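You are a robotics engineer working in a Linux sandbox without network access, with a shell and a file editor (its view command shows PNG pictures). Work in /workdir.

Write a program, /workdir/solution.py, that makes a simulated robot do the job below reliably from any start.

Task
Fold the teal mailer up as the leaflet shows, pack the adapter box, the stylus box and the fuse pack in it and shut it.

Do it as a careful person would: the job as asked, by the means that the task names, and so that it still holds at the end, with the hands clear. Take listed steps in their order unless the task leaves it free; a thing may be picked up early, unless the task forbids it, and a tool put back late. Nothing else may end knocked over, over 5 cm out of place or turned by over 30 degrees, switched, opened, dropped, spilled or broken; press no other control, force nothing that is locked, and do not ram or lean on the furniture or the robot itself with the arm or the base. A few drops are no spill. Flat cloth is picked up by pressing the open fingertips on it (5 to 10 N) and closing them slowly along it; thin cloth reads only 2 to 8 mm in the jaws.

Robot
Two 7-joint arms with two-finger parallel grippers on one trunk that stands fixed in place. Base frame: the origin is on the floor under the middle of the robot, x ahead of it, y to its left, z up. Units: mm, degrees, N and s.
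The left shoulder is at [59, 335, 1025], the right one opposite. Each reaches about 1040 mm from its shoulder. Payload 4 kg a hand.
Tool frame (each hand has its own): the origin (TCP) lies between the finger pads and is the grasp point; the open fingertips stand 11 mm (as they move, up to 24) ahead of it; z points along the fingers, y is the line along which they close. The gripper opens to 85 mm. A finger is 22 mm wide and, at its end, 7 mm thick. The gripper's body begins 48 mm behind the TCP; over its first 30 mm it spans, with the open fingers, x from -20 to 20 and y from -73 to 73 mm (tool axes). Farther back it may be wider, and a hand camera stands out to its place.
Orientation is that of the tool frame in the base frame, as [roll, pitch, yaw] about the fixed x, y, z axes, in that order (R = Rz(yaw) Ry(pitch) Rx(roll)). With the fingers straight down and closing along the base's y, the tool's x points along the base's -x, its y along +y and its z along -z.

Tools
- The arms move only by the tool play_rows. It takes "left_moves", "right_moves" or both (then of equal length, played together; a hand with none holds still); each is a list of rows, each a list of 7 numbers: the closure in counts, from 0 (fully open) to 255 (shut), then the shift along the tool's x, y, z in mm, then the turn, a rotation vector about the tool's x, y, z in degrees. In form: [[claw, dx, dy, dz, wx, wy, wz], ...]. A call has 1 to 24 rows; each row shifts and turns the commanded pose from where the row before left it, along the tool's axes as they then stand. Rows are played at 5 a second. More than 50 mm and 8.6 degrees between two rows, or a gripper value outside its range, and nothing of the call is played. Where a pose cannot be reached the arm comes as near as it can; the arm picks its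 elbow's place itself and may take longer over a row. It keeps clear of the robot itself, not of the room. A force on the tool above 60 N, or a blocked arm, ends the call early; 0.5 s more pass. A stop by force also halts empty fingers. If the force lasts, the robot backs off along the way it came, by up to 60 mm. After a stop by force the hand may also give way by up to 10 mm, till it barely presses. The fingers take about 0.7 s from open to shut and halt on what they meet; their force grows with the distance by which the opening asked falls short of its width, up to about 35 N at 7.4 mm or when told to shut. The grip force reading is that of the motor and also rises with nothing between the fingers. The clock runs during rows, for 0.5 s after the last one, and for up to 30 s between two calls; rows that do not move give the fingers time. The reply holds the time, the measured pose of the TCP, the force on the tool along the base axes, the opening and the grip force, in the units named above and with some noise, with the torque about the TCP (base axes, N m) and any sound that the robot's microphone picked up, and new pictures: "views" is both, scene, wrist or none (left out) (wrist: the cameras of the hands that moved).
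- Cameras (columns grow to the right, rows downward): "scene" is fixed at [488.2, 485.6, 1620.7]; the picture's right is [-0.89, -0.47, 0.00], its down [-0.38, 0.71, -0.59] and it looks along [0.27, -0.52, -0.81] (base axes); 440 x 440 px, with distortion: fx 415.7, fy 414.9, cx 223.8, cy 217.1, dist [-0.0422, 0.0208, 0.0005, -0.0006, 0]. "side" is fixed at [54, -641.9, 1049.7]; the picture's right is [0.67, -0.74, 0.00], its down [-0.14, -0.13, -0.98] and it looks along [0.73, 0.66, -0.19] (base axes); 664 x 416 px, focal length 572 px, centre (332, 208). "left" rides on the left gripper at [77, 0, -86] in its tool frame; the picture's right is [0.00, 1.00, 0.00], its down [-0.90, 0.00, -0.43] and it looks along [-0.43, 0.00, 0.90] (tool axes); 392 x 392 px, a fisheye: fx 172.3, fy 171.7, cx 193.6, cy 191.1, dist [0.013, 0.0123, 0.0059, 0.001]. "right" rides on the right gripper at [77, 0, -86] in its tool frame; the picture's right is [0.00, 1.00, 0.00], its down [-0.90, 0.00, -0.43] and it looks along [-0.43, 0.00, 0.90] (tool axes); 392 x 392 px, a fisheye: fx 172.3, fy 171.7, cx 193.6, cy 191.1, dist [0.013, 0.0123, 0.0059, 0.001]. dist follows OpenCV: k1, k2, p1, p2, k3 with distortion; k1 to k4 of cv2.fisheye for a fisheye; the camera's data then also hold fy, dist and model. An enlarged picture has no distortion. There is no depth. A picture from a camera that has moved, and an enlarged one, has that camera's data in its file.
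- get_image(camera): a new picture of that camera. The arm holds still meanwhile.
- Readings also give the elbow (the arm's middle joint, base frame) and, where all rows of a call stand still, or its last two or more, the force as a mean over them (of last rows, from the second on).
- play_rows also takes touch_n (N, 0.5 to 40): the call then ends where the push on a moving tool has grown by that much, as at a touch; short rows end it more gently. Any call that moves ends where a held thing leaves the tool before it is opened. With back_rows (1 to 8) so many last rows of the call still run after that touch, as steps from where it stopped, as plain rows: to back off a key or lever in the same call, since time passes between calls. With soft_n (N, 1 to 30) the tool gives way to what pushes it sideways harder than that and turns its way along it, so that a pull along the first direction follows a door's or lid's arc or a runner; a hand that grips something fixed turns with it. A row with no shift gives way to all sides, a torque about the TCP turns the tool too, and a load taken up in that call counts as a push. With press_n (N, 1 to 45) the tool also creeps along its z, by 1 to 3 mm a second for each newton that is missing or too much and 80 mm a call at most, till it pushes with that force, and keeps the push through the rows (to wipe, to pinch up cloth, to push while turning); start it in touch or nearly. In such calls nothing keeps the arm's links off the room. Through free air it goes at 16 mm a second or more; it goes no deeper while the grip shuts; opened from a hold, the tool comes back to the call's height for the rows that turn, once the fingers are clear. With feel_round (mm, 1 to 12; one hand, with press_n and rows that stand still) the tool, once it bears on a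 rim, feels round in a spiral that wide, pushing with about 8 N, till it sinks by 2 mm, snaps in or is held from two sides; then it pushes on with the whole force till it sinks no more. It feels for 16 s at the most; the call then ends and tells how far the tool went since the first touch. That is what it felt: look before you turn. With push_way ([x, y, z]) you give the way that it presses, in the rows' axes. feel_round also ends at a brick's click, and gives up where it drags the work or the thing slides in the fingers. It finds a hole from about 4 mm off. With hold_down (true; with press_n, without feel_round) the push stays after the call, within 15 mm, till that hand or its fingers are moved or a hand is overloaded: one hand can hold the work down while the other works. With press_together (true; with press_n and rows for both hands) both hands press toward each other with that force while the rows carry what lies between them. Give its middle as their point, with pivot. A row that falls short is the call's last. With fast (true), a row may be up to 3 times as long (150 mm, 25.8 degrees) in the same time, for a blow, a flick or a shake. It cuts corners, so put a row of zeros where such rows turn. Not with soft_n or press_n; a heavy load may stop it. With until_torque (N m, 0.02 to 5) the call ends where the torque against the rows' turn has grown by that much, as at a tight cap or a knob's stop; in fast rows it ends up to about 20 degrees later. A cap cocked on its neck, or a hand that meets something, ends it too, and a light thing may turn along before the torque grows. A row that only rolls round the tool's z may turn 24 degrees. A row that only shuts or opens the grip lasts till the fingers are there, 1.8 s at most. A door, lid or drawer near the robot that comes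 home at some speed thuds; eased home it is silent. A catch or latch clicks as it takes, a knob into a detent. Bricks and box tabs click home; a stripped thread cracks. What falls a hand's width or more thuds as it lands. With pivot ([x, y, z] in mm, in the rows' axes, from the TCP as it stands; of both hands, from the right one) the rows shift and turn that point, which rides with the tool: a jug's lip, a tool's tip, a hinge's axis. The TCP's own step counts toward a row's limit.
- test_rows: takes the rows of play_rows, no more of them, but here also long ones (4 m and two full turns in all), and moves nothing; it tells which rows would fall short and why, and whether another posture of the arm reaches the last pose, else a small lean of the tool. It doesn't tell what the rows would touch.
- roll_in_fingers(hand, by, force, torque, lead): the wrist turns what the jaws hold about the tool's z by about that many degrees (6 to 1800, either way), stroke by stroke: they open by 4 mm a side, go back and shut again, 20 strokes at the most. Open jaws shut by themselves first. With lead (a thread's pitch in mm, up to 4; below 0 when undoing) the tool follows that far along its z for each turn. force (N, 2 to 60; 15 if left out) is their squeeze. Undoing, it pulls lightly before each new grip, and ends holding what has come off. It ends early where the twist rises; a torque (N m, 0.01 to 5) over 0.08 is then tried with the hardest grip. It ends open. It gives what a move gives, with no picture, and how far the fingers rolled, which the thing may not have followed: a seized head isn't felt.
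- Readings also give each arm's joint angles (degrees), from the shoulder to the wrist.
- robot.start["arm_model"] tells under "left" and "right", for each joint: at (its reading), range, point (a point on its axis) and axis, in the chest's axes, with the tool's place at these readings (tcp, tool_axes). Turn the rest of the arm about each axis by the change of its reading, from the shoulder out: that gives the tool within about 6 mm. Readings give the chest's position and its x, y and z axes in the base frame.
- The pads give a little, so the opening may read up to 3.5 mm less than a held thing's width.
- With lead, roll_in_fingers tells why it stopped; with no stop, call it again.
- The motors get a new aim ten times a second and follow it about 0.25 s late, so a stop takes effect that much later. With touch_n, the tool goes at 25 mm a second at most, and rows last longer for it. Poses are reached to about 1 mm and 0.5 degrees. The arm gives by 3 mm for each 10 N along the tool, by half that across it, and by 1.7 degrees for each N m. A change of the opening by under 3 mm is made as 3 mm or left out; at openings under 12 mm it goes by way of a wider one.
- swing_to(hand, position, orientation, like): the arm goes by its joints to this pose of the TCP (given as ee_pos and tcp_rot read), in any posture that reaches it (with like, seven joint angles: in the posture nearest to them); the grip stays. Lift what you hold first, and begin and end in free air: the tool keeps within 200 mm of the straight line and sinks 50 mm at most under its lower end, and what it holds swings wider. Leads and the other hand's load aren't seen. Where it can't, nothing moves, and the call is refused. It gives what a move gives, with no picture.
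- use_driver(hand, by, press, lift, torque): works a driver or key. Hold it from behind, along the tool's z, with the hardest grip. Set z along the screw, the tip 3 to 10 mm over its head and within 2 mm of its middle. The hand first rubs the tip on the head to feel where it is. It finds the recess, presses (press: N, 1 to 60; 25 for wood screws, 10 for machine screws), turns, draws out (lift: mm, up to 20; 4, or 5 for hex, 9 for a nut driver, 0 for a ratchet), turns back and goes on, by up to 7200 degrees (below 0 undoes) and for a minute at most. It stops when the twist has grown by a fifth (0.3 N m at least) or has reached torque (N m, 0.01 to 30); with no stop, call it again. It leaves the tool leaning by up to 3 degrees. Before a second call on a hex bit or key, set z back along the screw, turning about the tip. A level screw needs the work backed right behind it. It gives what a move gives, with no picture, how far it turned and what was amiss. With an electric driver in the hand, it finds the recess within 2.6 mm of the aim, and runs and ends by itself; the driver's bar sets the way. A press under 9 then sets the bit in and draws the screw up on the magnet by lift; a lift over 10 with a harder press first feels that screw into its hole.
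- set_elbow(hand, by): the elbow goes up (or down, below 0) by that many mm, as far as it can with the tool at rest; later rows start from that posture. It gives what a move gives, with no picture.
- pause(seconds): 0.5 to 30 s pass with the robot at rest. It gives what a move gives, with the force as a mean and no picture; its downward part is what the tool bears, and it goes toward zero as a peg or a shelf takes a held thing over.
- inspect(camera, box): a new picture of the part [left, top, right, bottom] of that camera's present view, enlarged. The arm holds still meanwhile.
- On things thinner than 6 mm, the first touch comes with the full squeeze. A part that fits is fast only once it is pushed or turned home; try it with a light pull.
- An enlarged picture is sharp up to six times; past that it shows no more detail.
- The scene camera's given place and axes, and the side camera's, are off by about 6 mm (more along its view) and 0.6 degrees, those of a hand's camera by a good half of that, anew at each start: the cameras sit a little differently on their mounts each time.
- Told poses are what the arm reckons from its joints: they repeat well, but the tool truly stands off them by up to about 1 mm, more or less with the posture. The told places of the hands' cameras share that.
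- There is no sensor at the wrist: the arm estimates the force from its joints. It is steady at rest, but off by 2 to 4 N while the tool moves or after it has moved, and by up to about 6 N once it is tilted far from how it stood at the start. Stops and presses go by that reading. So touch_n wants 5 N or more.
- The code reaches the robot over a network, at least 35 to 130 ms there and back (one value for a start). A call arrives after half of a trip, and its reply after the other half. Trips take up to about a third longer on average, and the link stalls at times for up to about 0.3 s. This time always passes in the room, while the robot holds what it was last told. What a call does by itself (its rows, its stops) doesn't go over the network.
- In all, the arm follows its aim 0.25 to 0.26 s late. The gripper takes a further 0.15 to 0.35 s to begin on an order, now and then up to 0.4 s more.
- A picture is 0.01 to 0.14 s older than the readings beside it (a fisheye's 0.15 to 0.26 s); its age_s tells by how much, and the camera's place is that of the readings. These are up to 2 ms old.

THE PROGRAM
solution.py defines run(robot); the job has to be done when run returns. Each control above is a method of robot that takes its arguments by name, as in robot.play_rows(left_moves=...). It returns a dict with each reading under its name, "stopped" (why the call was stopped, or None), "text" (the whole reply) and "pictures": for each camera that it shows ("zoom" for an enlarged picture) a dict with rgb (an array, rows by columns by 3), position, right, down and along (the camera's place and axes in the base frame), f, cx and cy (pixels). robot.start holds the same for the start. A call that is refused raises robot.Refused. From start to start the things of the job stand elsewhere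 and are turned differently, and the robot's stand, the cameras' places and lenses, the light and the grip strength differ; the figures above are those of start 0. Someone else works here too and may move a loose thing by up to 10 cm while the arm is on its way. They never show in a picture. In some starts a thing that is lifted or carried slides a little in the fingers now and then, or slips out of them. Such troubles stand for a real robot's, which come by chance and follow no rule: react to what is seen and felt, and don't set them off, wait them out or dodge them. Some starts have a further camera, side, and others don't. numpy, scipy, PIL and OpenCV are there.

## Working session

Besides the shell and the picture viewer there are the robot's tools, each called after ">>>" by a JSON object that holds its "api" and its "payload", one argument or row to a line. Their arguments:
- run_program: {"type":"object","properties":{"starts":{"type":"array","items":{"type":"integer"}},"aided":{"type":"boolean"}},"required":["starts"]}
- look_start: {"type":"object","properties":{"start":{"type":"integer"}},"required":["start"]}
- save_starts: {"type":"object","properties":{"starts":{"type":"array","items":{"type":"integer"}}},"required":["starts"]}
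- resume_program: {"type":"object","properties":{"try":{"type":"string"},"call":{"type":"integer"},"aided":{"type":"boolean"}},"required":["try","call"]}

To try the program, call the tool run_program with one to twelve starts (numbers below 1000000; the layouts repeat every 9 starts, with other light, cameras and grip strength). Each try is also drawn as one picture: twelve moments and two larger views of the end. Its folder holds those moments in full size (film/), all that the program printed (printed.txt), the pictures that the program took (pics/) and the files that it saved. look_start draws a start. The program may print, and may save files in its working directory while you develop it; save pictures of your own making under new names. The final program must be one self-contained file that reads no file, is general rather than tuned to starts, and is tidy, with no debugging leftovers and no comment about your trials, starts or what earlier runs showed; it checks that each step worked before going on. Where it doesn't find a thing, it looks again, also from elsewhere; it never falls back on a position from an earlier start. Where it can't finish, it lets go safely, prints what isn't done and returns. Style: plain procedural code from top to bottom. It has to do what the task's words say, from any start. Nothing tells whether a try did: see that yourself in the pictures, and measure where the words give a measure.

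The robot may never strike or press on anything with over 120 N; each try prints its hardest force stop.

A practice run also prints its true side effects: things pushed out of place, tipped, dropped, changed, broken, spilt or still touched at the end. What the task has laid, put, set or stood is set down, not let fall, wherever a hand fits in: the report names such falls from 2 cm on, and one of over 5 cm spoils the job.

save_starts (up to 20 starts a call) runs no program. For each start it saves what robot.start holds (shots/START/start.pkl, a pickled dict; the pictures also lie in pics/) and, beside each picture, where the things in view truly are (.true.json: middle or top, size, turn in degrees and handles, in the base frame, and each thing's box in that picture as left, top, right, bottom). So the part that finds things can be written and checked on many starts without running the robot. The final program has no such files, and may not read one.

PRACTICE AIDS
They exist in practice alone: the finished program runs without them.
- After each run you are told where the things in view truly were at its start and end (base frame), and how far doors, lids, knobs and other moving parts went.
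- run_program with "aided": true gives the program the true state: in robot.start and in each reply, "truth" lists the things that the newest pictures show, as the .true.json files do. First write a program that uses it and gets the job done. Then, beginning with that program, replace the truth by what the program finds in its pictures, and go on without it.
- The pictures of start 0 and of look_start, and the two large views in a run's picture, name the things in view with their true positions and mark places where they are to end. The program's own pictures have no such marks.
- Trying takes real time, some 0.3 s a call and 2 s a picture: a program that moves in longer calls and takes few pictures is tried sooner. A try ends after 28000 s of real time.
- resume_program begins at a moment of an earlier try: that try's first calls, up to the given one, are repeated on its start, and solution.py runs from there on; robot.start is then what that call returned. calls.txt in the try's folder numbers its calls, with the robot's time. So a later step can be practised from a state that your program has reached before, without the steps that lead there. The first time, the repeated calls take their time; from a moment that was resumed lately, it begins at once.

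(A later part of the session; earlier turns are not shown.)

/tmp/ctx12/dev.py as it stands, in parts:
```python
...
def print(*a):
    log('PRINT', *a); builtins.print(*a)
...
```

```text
truly, at the start (base frame, mm): teal mailer middle [615.0, -17.0, 741.0], turned -82.0 degrees; adapter box middle [689.0, 249.0, 748.0], turned -95.0 degrees; teal mailer inside top [619.0, -16.0, 743.0], turned -82.0 degrees; stylus box middle [758.0, 260.0, 748.0], turned -81.0 degrees; fuse pack middle [781.0, -315.0, 748.0], turned -134.0 degrees; teal mailer right front ear middle [550.0, -139.0, 741.0], turned to -0.0 degrees (shut 90.0, open 0.0); teal mailer right inner wall middle [641.0, -209.0, 741.0], turned to -0.0 degrees (shut 90.0, open 0.0); teal mailer right wall top middle [637.0, -175.0, 741.0], turned to -0.0 degrees (shut 90.0, open 0.0); teal mailer right outer wall middle [632.0, -140.0, 741.0], turned to -0.0 degrees (shut 90.0, open 0.0); teal mailer front wall middle [533.0, -28.0, 741.0], turned to 0.0 degrees (shut 90.0, open 0.0); teal mailer left inner wall middle [589.0, 175.0, 741.0], turned to -0.0 degrees (shut 90.0, open 0.0); teal mailer left wall top middle [593.0, 142.0, 741.0], turned to -0.0 degrees (shut 90.0, open 0.0); teal mailer right back ear middle [711.0, -117.0, 741.0], turned to 0.0 degrees (shut 90.0, open 0.0); teal mailer left front ear middle [519.0, 84.0, 741.0], turned to -0.0 degrees (shut 90.0, open 0.0); teal mailer left outer wall middle [598.0, 107.0, 741.0], turned to -0.0 degrees (shut 90.0, open 0.0); teal mailer back wall middle [697.0, -5.0, 741.0], turned to -0.0 degrees (shut 90.0, open 0.0)
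truly, at the end (base frame, mm): teal mailer middle [597.0, -7.0, 741.0], turned -92.0 degrees; adapter box middle [606.0, 46.0, 751.0], turned -3.0 degrees; teal mailer inside top [601.0, -8.0, 743.0], turned -92.0 degrees; stylus box middle [603.0, -62.0, 751.0], turned 0.0 degrees; fuse pack middle [600.0, -8.0, 751.0], turned 179.0 degrees; teal mailer right wall top middle [595.0, -98.0, 805.0], turned to 90.0 degrees (shut 90.0, open 0.0); teal mailer left wall top middle [600.0, 83.0, 804.0], turned to 92.1 degrees (shut 90.0, open 0.0); teal mailer right lid wing middle [597.0, -90.0, 779.0], turned to 89.0 degrees (shut 90.0, open 0.0); teal mailer left lid wing middle [601.0, 75.0, 779.0], turned to 89.0 degrees (shut 90.0, open 0.0); teal mailer right outer wall middle [595.0, -101.0, 773.0], turned to 89.6 degrees (shut 90.0, open 0.0); teal mailer left outer wall middle [600.0, 86.0, 773.0], turned to 89.6 degrees (shut 90.0, open 0.0); teal mailer right inner wall middle [595.0, -94.0, 774.0], turned to 89.4 degrees (shut 90.0, open 0.0); teal mailer left inner wall middle [600.0, 79.0, 774.0], turned to 87.2 degrees (shut 90.0, open 0.0); teal mailer left front ear middle [571.0, 83.0, 772.0], turned to 89.4 degrees (shut 90.0, open 0.0); teal mailer right front ear middle [566.0, -97.0, 772.0], turned to 89.4 degrees (shut 90.0, open 0.0); teal mailer right back ear middle [623.0, -98.0, 771.0], turned to 89.5 degrees (shut 90.0, open 0.0)
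truly, parts that move: teal mailer right front ear turns from 90 (shut) to 0 (open) degrees: -0 at the start, -27.8 to 164.3 on the way, 89.4 at the end; teal mailer right inner wall turns from 90 (shut) to 0 (open) degrees: -0 at the start, -0 to 130.9 on the way, 89.4 at the end; teal mailer right wall top turns from 90 (shut) to 0 (open) degrees: -0 at the start, -0 to 92.4 on the way, 90 at the end; teal mailer right outer wall turns from 90 (shut) to 0 (open) degrees: -0 at the start, -0.2 to 90.4 on the way, 89.6 at the end; teal mailer front wall turns from 90 (shut) to 0 (open) degrees: 0 at the start, 0 to 148.6 on the way, 89.3 at the end; teal mailer left inner wall turns from 90 (shut) to 0 (open) degrees: -0 at the start, -0 to 134.8 on the way, 87.2 at the end; teal mailer left wall top turns from 90 (shut) to 0 (open) degrees: -0 at the start, -0 to 94 on the way, 92.1 at the end; teal mailer right back ear turns from 90 (shut) to 0 (open) degrees: 0 at the start, -33.4 to 153.5 on the way, 89.5 at the end
The mailer is folded, packed and shut.

start 309: the program ran to its end; ended at 1029 s after 439 calls; force stops 0; side effects: none; picture: runs/079_start309/film.png
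truly, at the start (base frame, mm): teal mailer middle [598.0, -29.0, 741.0], turned -90.0 degrees; adapter box middle [707.0, 247.0, 748.0], turned -89.0 degrees; teal mailer inside top [602.0, -29.0, 743.0], turned -90.0 degrees; stylus box middle [813.0, 240.0, 748.0], turned -95.0 degrees; fuse pack middle [863.0, -249.0, 748.0], turned -78.0 degrees; teal mailer left inner wall middle [597.0, 165.0, 741.0], turned to -0.0 degrees (shut 90.0, open 0.0); teal mailer left wall top middle [597.0, 131.0, 741.0], turned to -0.0 degrees (shut 90.0, open 0.0); teal mailer right front ear middle [517.0, -142.0, 741.0], turned to -0.0 degrees (shut 90.0, open 0.0); teal mailer left front ear middle [516.0, 83.0, 741.0], turned to -0.0 degrees (shut 90.0, open 0.0); teal mailer right wall top middle [599.0, -189.0, 741.0], turned to -0.0 degrees (shut 90.0, open 0.0); teal mailer left outer wall middle [598.0, 96.0, 741.0], turned to -0.0 degrees (shut 90.0, open 0.0); teal mailer right outer wall middle [599.0, -154.0, 741.0], turned to -0.0 degrees (shut 90.0, open 0.0); teal mailer right inner wall middle [599.0, -223.0, 741.0], turned to -0.0 degrees (shut 90.0, open 0.0); teal mailer front wall middle [515.0, -29.0, 741.0], turned to 0.0 degrees (shut 90.0, open 0.0); teal mailer right back ear middle [680.0, -141.0, 741.0], turned to 0.0 degrees (shut 90.0, open 0.0); teal mailer left back ear middle [679.0, 84.0, 741.0], turned to 0.0 degrees (shut 90.0, open 0.0)
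truly, at the end (base frame, mm): teal mailer middle [599.0, -25.0, 741.0], turned -94.0 degrees; adapter box middle [604.0, 29.0, 751.0], turned -3.0 degrees; teal mailer inside top [603.0, -26.0, 743.0], turned -94.0 degrees; stylus box middle [599.0, -78.0, 751.0], turned -2.0 degrees; fuse pack middle [600.0, -24.0, 751.0], turned 176.0 degrees; teal mailer right wall top middle [593.0, -115.0, 804.0], turned to 91.8 degrees (shut 90.0, open 0.0); teal mailer left wall top middle [605.0, 65.0, 805.0], turned to 90.1 degrees (shut 90.0, open 0.0); teal mailer right lid wing middle [594.0, -108.0, 781.0], turned to 89.0 degrees (shut 90.0, open 0.0); teal mailer right outer wall middle [593.0, -119.0, 773.0], turned to 89.6 degrees (shut 90.0, open 0.0); teal mailer left lid wing middle [605.0, 57.0, 781.0], turned to 89.0 degrees (shut 90.0, open 0.0); teal mailer right inner wall middle [593.0, -112.0, 774.0], turned to 87.5 degrees (shut 90.0, open 0.0); teal mailer left outer wall middle [605.0, 68.0, 773.0], turned to 89.6 degrees (shut 90.0, open 0.0); teal mailer right back ear middle [621.0, -117.0, 771.0], turned to 89.5 degrees (shut 90.0, open 0.0); teal mailer left front ear middle [576.0, 66.0, 772.0], turned to 89.4 degrees (shut 90.0, open 0.0); teal mailer right front ear middle [564.0, -113.0, 772.0], turned to 89.4 degrees (shut 90.0, open 0.0); teal mailer left inner wall middle [605.0, 61.0, 774.0], turned to 89.3 degrees (shut 90.0, open 0.0)
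truly, parts that move: teal mailer left inner wall turns from 90 (shut) to 0 (open) degrees: -0 at the start, -0 to 134.1 on the way, 89.3 at the end; teal mailer left wall top turns from 90 (shut) to 0 (open) degrees: -0 at the start, -0 to 91.5 on the way, 90.1 at the end; teal mailer right front ear turns from 90 (shut) to 0 (open) degrees: -0 at the start, -27.2 to 165.7 on the way, 89.4 at the end; teal mailer left front ear turns from 90 (shut) to 0 (open) degrees: -0 at the start, -27.2 to 164.9 on the way, 89.4 at the end; teal mailer right wall top turns from 90 (shut) to 0 (open) degrees: -0 at the start, -0 to 94.5 on the way, 91.8 at the end; teal mailer left outer wall turns from 90 (shut) to 0 (open) degrees: -0 at the start, -0.1 to 90.5 on the way, 89.6 at the end; teal mailer right outer wall turns from 90 (shut) to 0 (open) degrees: -0 at the start, -0.2 to 90.4 on the way, 89.6 at the end; teal mailer right inner wall turns from 90 (shut) to 0 (open) degrees: -0 at the start, -0 to 136.8 on the way, 87.5 at the end
The mailer is folded, packed and shut.

start 310: the program ran to its end; ended at 1040 s after 423 calls; force stops 0; side effects: none; picture: runs/079_start310/film.png
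truly, at the start (base frame, mm): teal mailer middle [612.0, 43.0, 741.0], turned -80.0 degrees; adapter box middle [686.0, 265.0, 748.0], turned -105.0 degrees; teal mailer inside top [616.0, 43.0, 743.0], turned -80.0 degrees; stylus box middle [774.0, 273.0, 748.0], turned -94.0 degrees; fuse pack middle [736.0, -339.0, 748.0], turned -124.0 degrees; teal mailer left inner wall middle [579.0, 234.0, 741.0], turned to -0.0 degrees (shut 90.0, open 0.0); teal mailer right front ear middle [551.0, -82.0, 741.0], turned to -0.0 degrees (shut 90.0, open 0.0); teal mailer left wall top middle [585.0, 200.0, 741.0], turned to -0.0 degrees (shut 90.0, open 0.0); teal mailer right inner wall middle [645.0, -148.0, 741.0], turned to -0.0 degrees (shut 90.0, open 0.0); teal mailer right wall top middle [639.0, -115.0, 741.0], turned to -0.0 degrees (shut 90.0, open 0.0); teal mailer left outer wall middle [591.0, 166.0, 741.0], turned to -0.0 degrees (shut 90.0, open 0.0); teal mailer right outer wall middle [633.0, -81.0, 741.0], turned to -0.0 degrees (shut 90.0, open 0.0); teal mailer left front ear middle [512.0, 140.0, 741.0], turned to -0.0 degrees (shut 90.0, open 0.0); teal mailer left back ear middle [673.0, 167.0, 741.0], turned to 0.0 degrees (shut 90.0, open 0.0); teal mailer front wall middle [530.0, 29.0, 741.0], turned to 0.0 degrees (shut 90.0, open 0.0); teal mailer right back ear middle [711.0, -54.0, 741.0], turned to 0.0 degrees (shut 90.0, open 0.0)
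truly, at the end (base frame, mm): teal mailer middle [595.0, 54.0, 741.0], turned -88.0 degrees; adapter box middle [602.0, 108.0, 751.0], turned -1.0 degrees; teal mailer inside top [599.0, 54.0, 743.0], turned -88.0 degrees; stylus box middle [605.0, -1.0, 751.0], turned 4.0 degrees; fuse pack middle [603.0, 53.0, 751.0], turned -178.0 degrees; teal mailer left wall top middle [592.0, 144.0, 805.0], turned to 87.5 degrees (shut 90.0, open 0.0); teal mailer right wall top middle [599.0, -37.0, 804.0], turned to 92.4 degrees (shut 90.0, open 0.0); teal mailer left lid wing middle [594.0, 136.0, 780.0], turned to 89.0 degrees (shut 90.0, open 0.0); teal mailer left outer wall middle [592.0, 147.0, 773.0], turned to 89.6 degrees (shut 90.0, open 0.0); teal mailer left inner wall middle [592.0, 140.0, 774.0], turned to 91.8 degrees (shut 90.0, open 0.0); teal mailer right lid wing middle [600.0, -29.0, 780.0], turned to 89.0 degrees (shut 90.0, open 0.0); teal mailer right outer wall middle [599.0, -40.0, 773.0], turned to 89.6 degrees (shut 90.0, open 0.0); teal mailer left front ear middle [563.0, 143.0, 772.0], turned to 89.4 degrees (shut 90.0, open 0.0); teal mailer left back ear middle [621.0, 145.0, 771.0], turned to 89.5 degrees (shut 90.0, open 0.0); teal mailer right inner wall middle [599.0, -33.0, 774.0], turned to 87.0 degrees (shut 90.0, open 0.0); teal mailer right front ear middle [569.0, -38.0, 772.0], turned to 89.4 degrees (shut 90.0, open 0.0)
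truly, parts that move: teal mailer left inner wall turns from 90 (shut) to 0 (open) degrees: -0 at the start, -0 to 132.6 on the way, 91.8 at the end; teal mailer right front ear turns from 90 (shut) to 0 (open) degrees: -0 at the start, -25.9 to 166.1 on the way, 89.4 at the end; teal mailer left wall top turns from 90 (shut) to 0 (open) degrees: -0 at the start, -0 to 89.7 on the way, 87.5 at the end; teal mailer right inner wall turns from 90 (shut) to 0 (open) degrees: -0 at the start, -0 to 134.3 on the way, 87 at the end; teal mailer right wall top turns from 90 (shut) to 0 (open) degrees: -0 at the start, -0 to 94.1 on the way, 92.4 at the end; teal mailer left outer wall turns from 90 (shut) to 0 (open) degrees: -0 at the start, -0.2 to 90.5 on the way, 89.6 at the end; teal mailer right outer wall turns from 90 (shut) to 0 (open) degrees: -0 at the start, -0.2 to 90.5 on the way, 89.6 at the end; teal mailer left front ear turns from 90 (shut) to 0 (open) degrees: -0 at the start, -25.9 to 167.5 on the way, 89.4 at the end
The mailer is folded, packed and shut.

start 311: the program ran to its end; ended at 1063 s after 439 calls; force stops 0; side effects: none; picture: runs/079_start311/film.png
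truly, at the start (base frame, mm): teal mailer middle [609.0, -61.0, 741.0], turned -79.0 degrees; adapter box middle [716.0, 197.0, 748.0], turned -96.0 degrees; teal mailer inside top [613.0, -60.0, 743.0], turned -79.0 degrees; stylus box middle [803.0, 189.0, 748.0], turned -121.0 degrees; fuse pack middle [849.0, -390.0, 748.0], turned -77.0 degrees; teal mailer left inner wall middle [572.0, 129.0, 741.0], turned to -0.0 degrees (shut 90.0, open 0.0); teal mailer left wall top middle [578.0, 96.0, 741.0], turned to -0.0 degrees (shut 90.0, open 0.0); teal mailer left outer wall middle [585.0, 62.0, 741.0], turned to -0.0 degrees (shut 90.0, open 0.0); teal mailer left front ear middle [508.0, 34.0, 741.0], turned to -0.0 degrees (shut 90.0, open 0.0); teal mailer left back ear middle [668.0, 65.0, 741.0], turned to 0.0 degrees (shut 90.0, open 0.0); teal mailer right front ear middle [551.0, -187.0, 741.0], turned to -0.0 degrees (shut 90.0, open 0.0); teal mailer right inner wall middle [647.0, -251.0, 741.0], turned to -0.0 degrees (shut 90.0, open 0.0); teal mailer right wall top middle [640.0, -218.0, 741.0], turned to -0.0 degrees (shut 90.0, open 0.0); teal mailer right outer wall middle [633.0, -183.0, 741.0], turned to -0.0 degrees (shut 90.0, open 0.0); teal mailer front wall middle [528.0, -77.0, 741.0], turned to 0.0 degrees (shut 90.0, open 0.0); teal mailer left lid wing middle [750.0, 74.0, 741.0], turned to 0.0 degrees (shut 90.0, open 0.0)
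truly, at the end (base frame, mm): teal mailer middle [590.0, -49.0, 741.0], turned -91.0 degrees; adapter box middle [595.0, 6.0, 751.0], turned -1.0 degrees; teal mailer inside top [594.0, -49.0, 743.0], turned -91.0 degrees; stylus box middle [593.0, -102.0, 751.0], turned 0.0 degrees; fuse pack middle [594.0, -49.0, 751.0], turned 179.0 degrees; teal mailer right wall top middle [589.0, -140.0, 804.0], turned to 91.1 degrees (shut 90.0, open 0.0); teal mailer left wall top middle [591.0, 41.0, 804.0], turned to 92.1 degrees (shut 90.0, open 0.0); teal mailer right lid wing middle [590.0, -132.0, 781.0], turned to 89.0 degrees (shut 90.0, open 0.0); teal mailer right outer wall middle [589.0, -143.0, 773.0], turned to 89.6 degrees (shut 90.0, open 0.0); teal mailer left lid wing middle [592.0, 33.0, 781.0], turned to 89.0 degrees (shut 90.0, open 0.0); teal mailer right inner wall middle [589.0, -136.0, 774.0], turned to 88.2 degrees (shut 90.0, open 0.0); teal mailer right front ear middle [560.0, -139.0, 772.0], turned to 89.4 degrees (shut 90.0, open 0.0); teal mailer left outer wall middle [591.0, 44.0, 773.0], turned to 89.6 degrees (shut 90.0, open 0.0); teal mailer right back ear middle [617.0, -140.0, 771.0], turned to 89.5 degrees (shut 90.0, open 0.0); teal mailer left inner wall middle [591.0, 37.0, 774.0], turned to 87.3 degrees (shut 90.0, open 0.0); teal mailer left front ear middle [562.0, 41.0, 772.0], turned to 89.4 degrees (shut 90.0, open 0.0)
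truly, parts that move: teal mailer left inner wall turns from 90 (shut) to 0 (open) degrees: -0 at the start, -0 to 133.3 on the way, 87.3 at the end; teal mailer left wall top turns from 90 (shut) to 0 (open) degrees: -0 at the start, -0 to 93.7 on the way, 92.1 at the end; teal mailer left outer wall turns from 90 (shut) to 0 (open) degrees: -0 at the start, -0.2 to 90.5 on the way, 89.6 at the end; teal mailer left front ear turns from 90 (shut) to 0 (open) degrees: -0 at the start, -26.3 to 165 on the way, 89.4 at the end; teal mailer left back ear turns from 90 (shut) to 0 (open) degrees: 0 at the start, -32.3 to 154.9 on the way, 89.5 at the end; teal mailer right front ear turns from 90 (shut) to 0 (open) degrees: -0 at the start, -26.3 to 165.2 on the way, 89.4 at the end; teal mailer right inner wall turns from 90 (shut) to 0 (open) degrees: -0 at the start, -0 to 135.9 on the way, 88.2 at the end; teal mailer right wall top turns from 90 (shut) to 0 (open) degrees: -0 at the start, -0 to 94 on the way, 91.1 at the end
The mailer is folded, packed and shut.
```

```bash
cd /workdir && cmp solution.py /tmp/solution_final_c.py && echo same && ls -d runs/079* && ls runs/079_start305 runs/079_start305/film && ls runs/079_start305/pics | tail -20 && cat runs/079_start305/printed.txt | tail -40
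```

```text
same
runs/079_start300
runs/079_start301
runs/079_start302
runs/079_start303
runs/079_start304
runs/079_start305
runs/079_start306
runs/079_start307
runs/079_start308
runs/079_start309
runs/079_start310
runs/079_start311
runs/079_start305:
calls.txt
film
film.png
pics
printed.txt
solution.py

runs/079_start305/film:
00_0s.png
01_39s.png
02_97s.png
03_139s.png
04_182s.png
05_262s.png
06_335s.png
07_466s.png
08_578s.png
09_718s.png
10_987s.png
11_1076s.png
442_zoom.json
442_zoom.png
451_zoom.json
451_zoom.png
460_zoom.json
460_zoom.png
464_zoom.json
464_zoom.png
487_zoom.json
487_zoom.png
488_zoom.json
488_zoom.png
489_left.json
489_left.png
490_right.json
490_right.png
491_zoom.json
491_zoom.png
492_zoom.json
492_zoom.png
Stopped while trying to pack the stylus box: stopped in row 6 (left hand): the held thing left the tool; the commanded pose is now the measured one
The mailer is folded, packed and shut.
```

```bash
cd /workdir && ls runs/079_start300 && ls runs | tail -30 && grep -n -i -E "left the tool|held thing" runs/079_start*/calls.txt | head
```

```text
calls.txt
film
film.png
pics
printed.txt
solution.py
074_start203
074_start204
074_start205
074_start206
074_start207
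074_start208
074_start209
074_start210
074_start211
075_start111
076_start111
077_start104
077_start105
077_start107
077_start108
077_start109
077_start111
078_start108
079_start300
079_start301
079_start302
079_start303
079_start304
079_start305
079_start306
079_start307
079_start308
079_start309
079_start310
079_start311
```

```bash
cd /workdir && python3 - <<'E'
from PIL import Image, ImageDraw
import glob
ims=[]
for s in range(300,312):
    fs=sorted(glob.glob(f'runs/079_start{s}/film/*.png'))
    im=Image.open(fs[-1]).convert('RGB')
    print(s,fs[-1],im.size)
    ps=sorted(glob.glob(f'runs/079_start{s}/pics/*.png'))[-2:]
    row=[Image.open(p).convert('RGB').resize((300,300)) for p in ps]
    t=Image.new('RGB',(600,300))
    for i,r in enumerate(row): t.paste(r,(300*i,0))
    ImageDraw.Draw(t).text((4,4),str(s),fill=(255,255,0))
    ims.append(t)
S=Image.new('RGB',(1800,1200))
for i,t in enumerate(ims): S.paste(t,(600*(i%3),300*(i//3)))
S.save('v/end079.png')
E
head -5 runs/079_start305/calls.txt; wc -l runs/079_start305/calls.txt; cat runs/079_start*/printed.txt
```

```text
300 runs/079_start300/film/11_1130s.png (640, 400)
301 runs/079_start301/film/11_1018s.png (640, 400)
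302 runs/079_start302/film/11_1050s.png (640, 400)
303 runs/079_start303/film/11_1089s.png (640, 400)
304 runs/079_start304/film/11_997s.png (640, 400)
305 runs/079_start305/film/11_1076s.png (640, 400)
306 runs/079_start306/film/11_1054s.png (640, 400)
307 runs/079_start307/film/11_1065s.png (640, 400)
308 runs/079_start308/film/11_1002s.png (640, 400)
309 runs/079_start309/film/11_1029s.png (640, 400)
310 runs/079_start310/film/11_1040s.png (640, 400)
311 runs/079_start311/film/11_1063s.png (640, 400)
1 0.1 s get_image
2 0.2 s get_image
3 11.8 s swing_to
4 22.2 s swing_to
5 22.3 s inspect
443 runs/079_start305/calls.txt
The mailer is folded, packed and shut.
The mailer is folded, packed and shut.
The mailer is folded, packed and shut.
The mailer is folded, packed and shut.
The mailer is folded, packed and shut.
Stopped while trying to pack the stylus box: stopped in row 6 (left hand): the held thing left the tool; the commanded pose is now the measured one
The mailer is folded, packed and shut.
The mailer is folded, packed and shut.
The mailer is folded, packed and shut.
The mailer is folded, packed and shut.
The mailer is folded, packed and shut.
The mailer is folded, packed and shut.
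The mailer is folded, packed and shut.
```

View /workdir/v/end079.png

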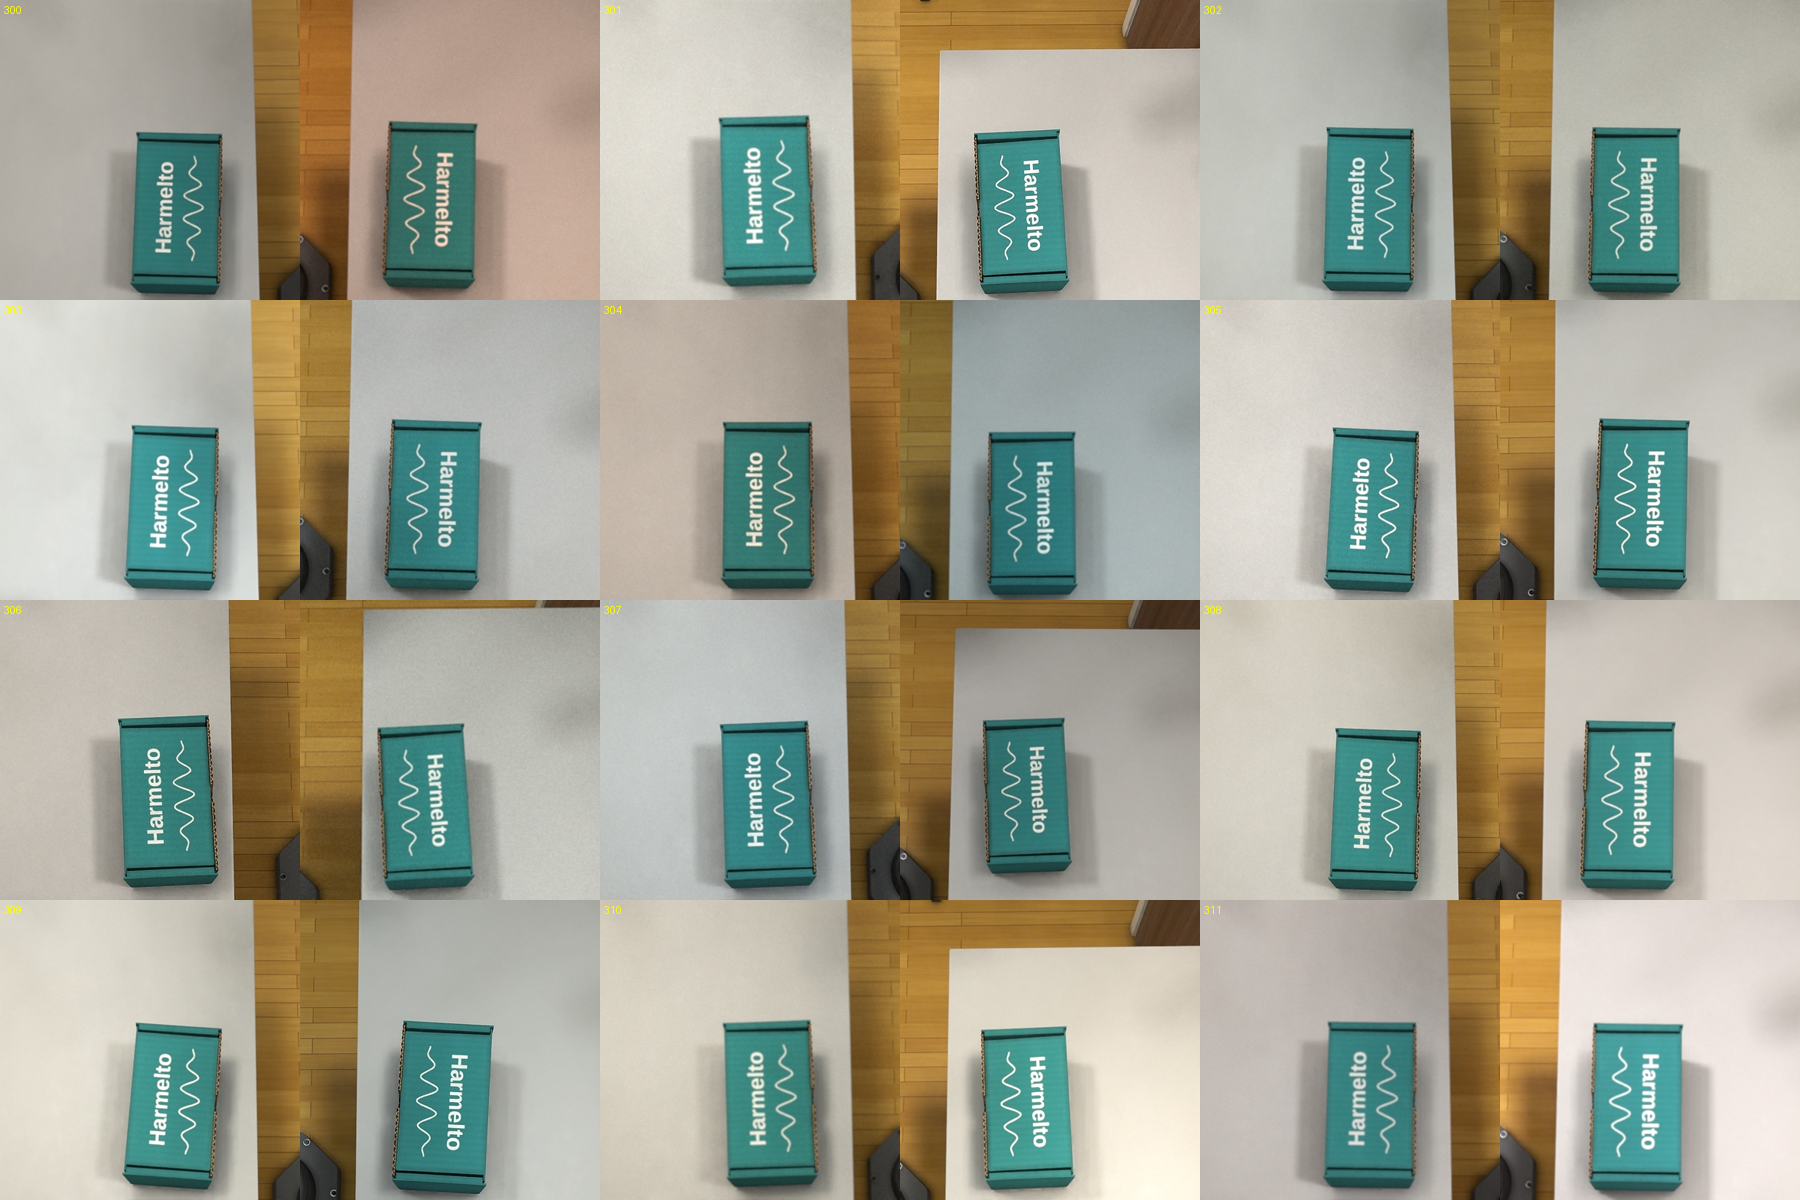

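View /workdir/runs/079_start305/film.png

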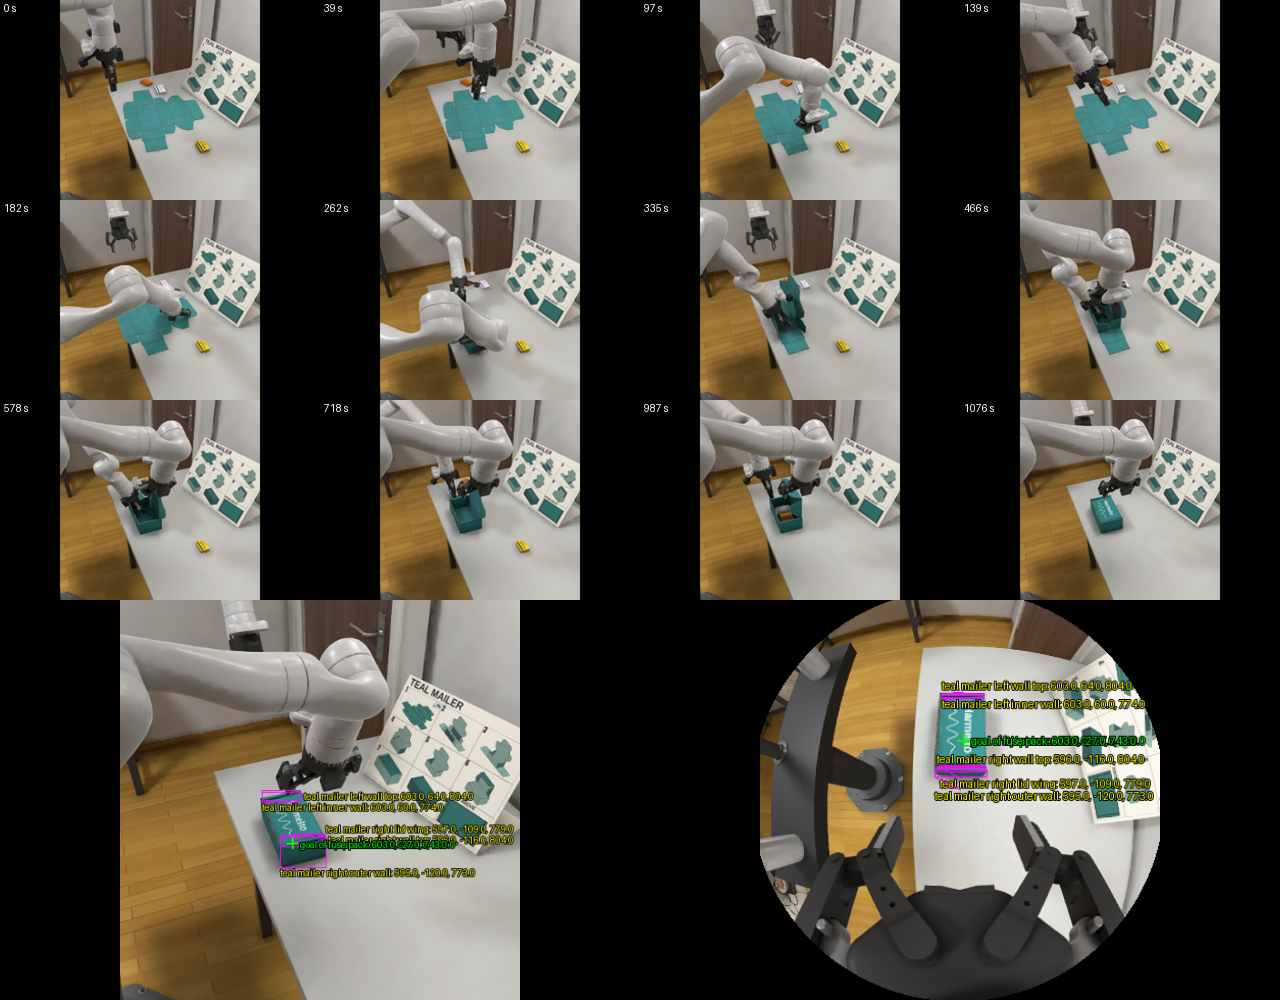

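```bash
cd /workdir && python3 -m py_compile solution.py && cmp solution.py runs/079_start305/solution.py && echo "same as tried" ; grep -n -i -E "truth|pickle|open\(|imwrite|imread|np\.load|\.save\(|debug|trial|earlier run|start [0-9]" solution.py; grep -n -E "^(import|from) " solution.py; grep -n "print(" solution.py
```

```text
same as tried
11:import re
12:from types import SimpleNamespace
14:import cv2
15:import numpy as np
16:from scipy.optimize import least_squares
17:from scipy.spatial.transform import Rotation
998:            print('Stopped while backing off:', trouble)
1013:            print(f'Stopped while trying to {what}: {trouble}')
1721:        print('The mailer is folded, packed and shut.')
1723:        print(f'Gave up at: {trouble}.  Not done: {", ".join(to_do)}.')
```

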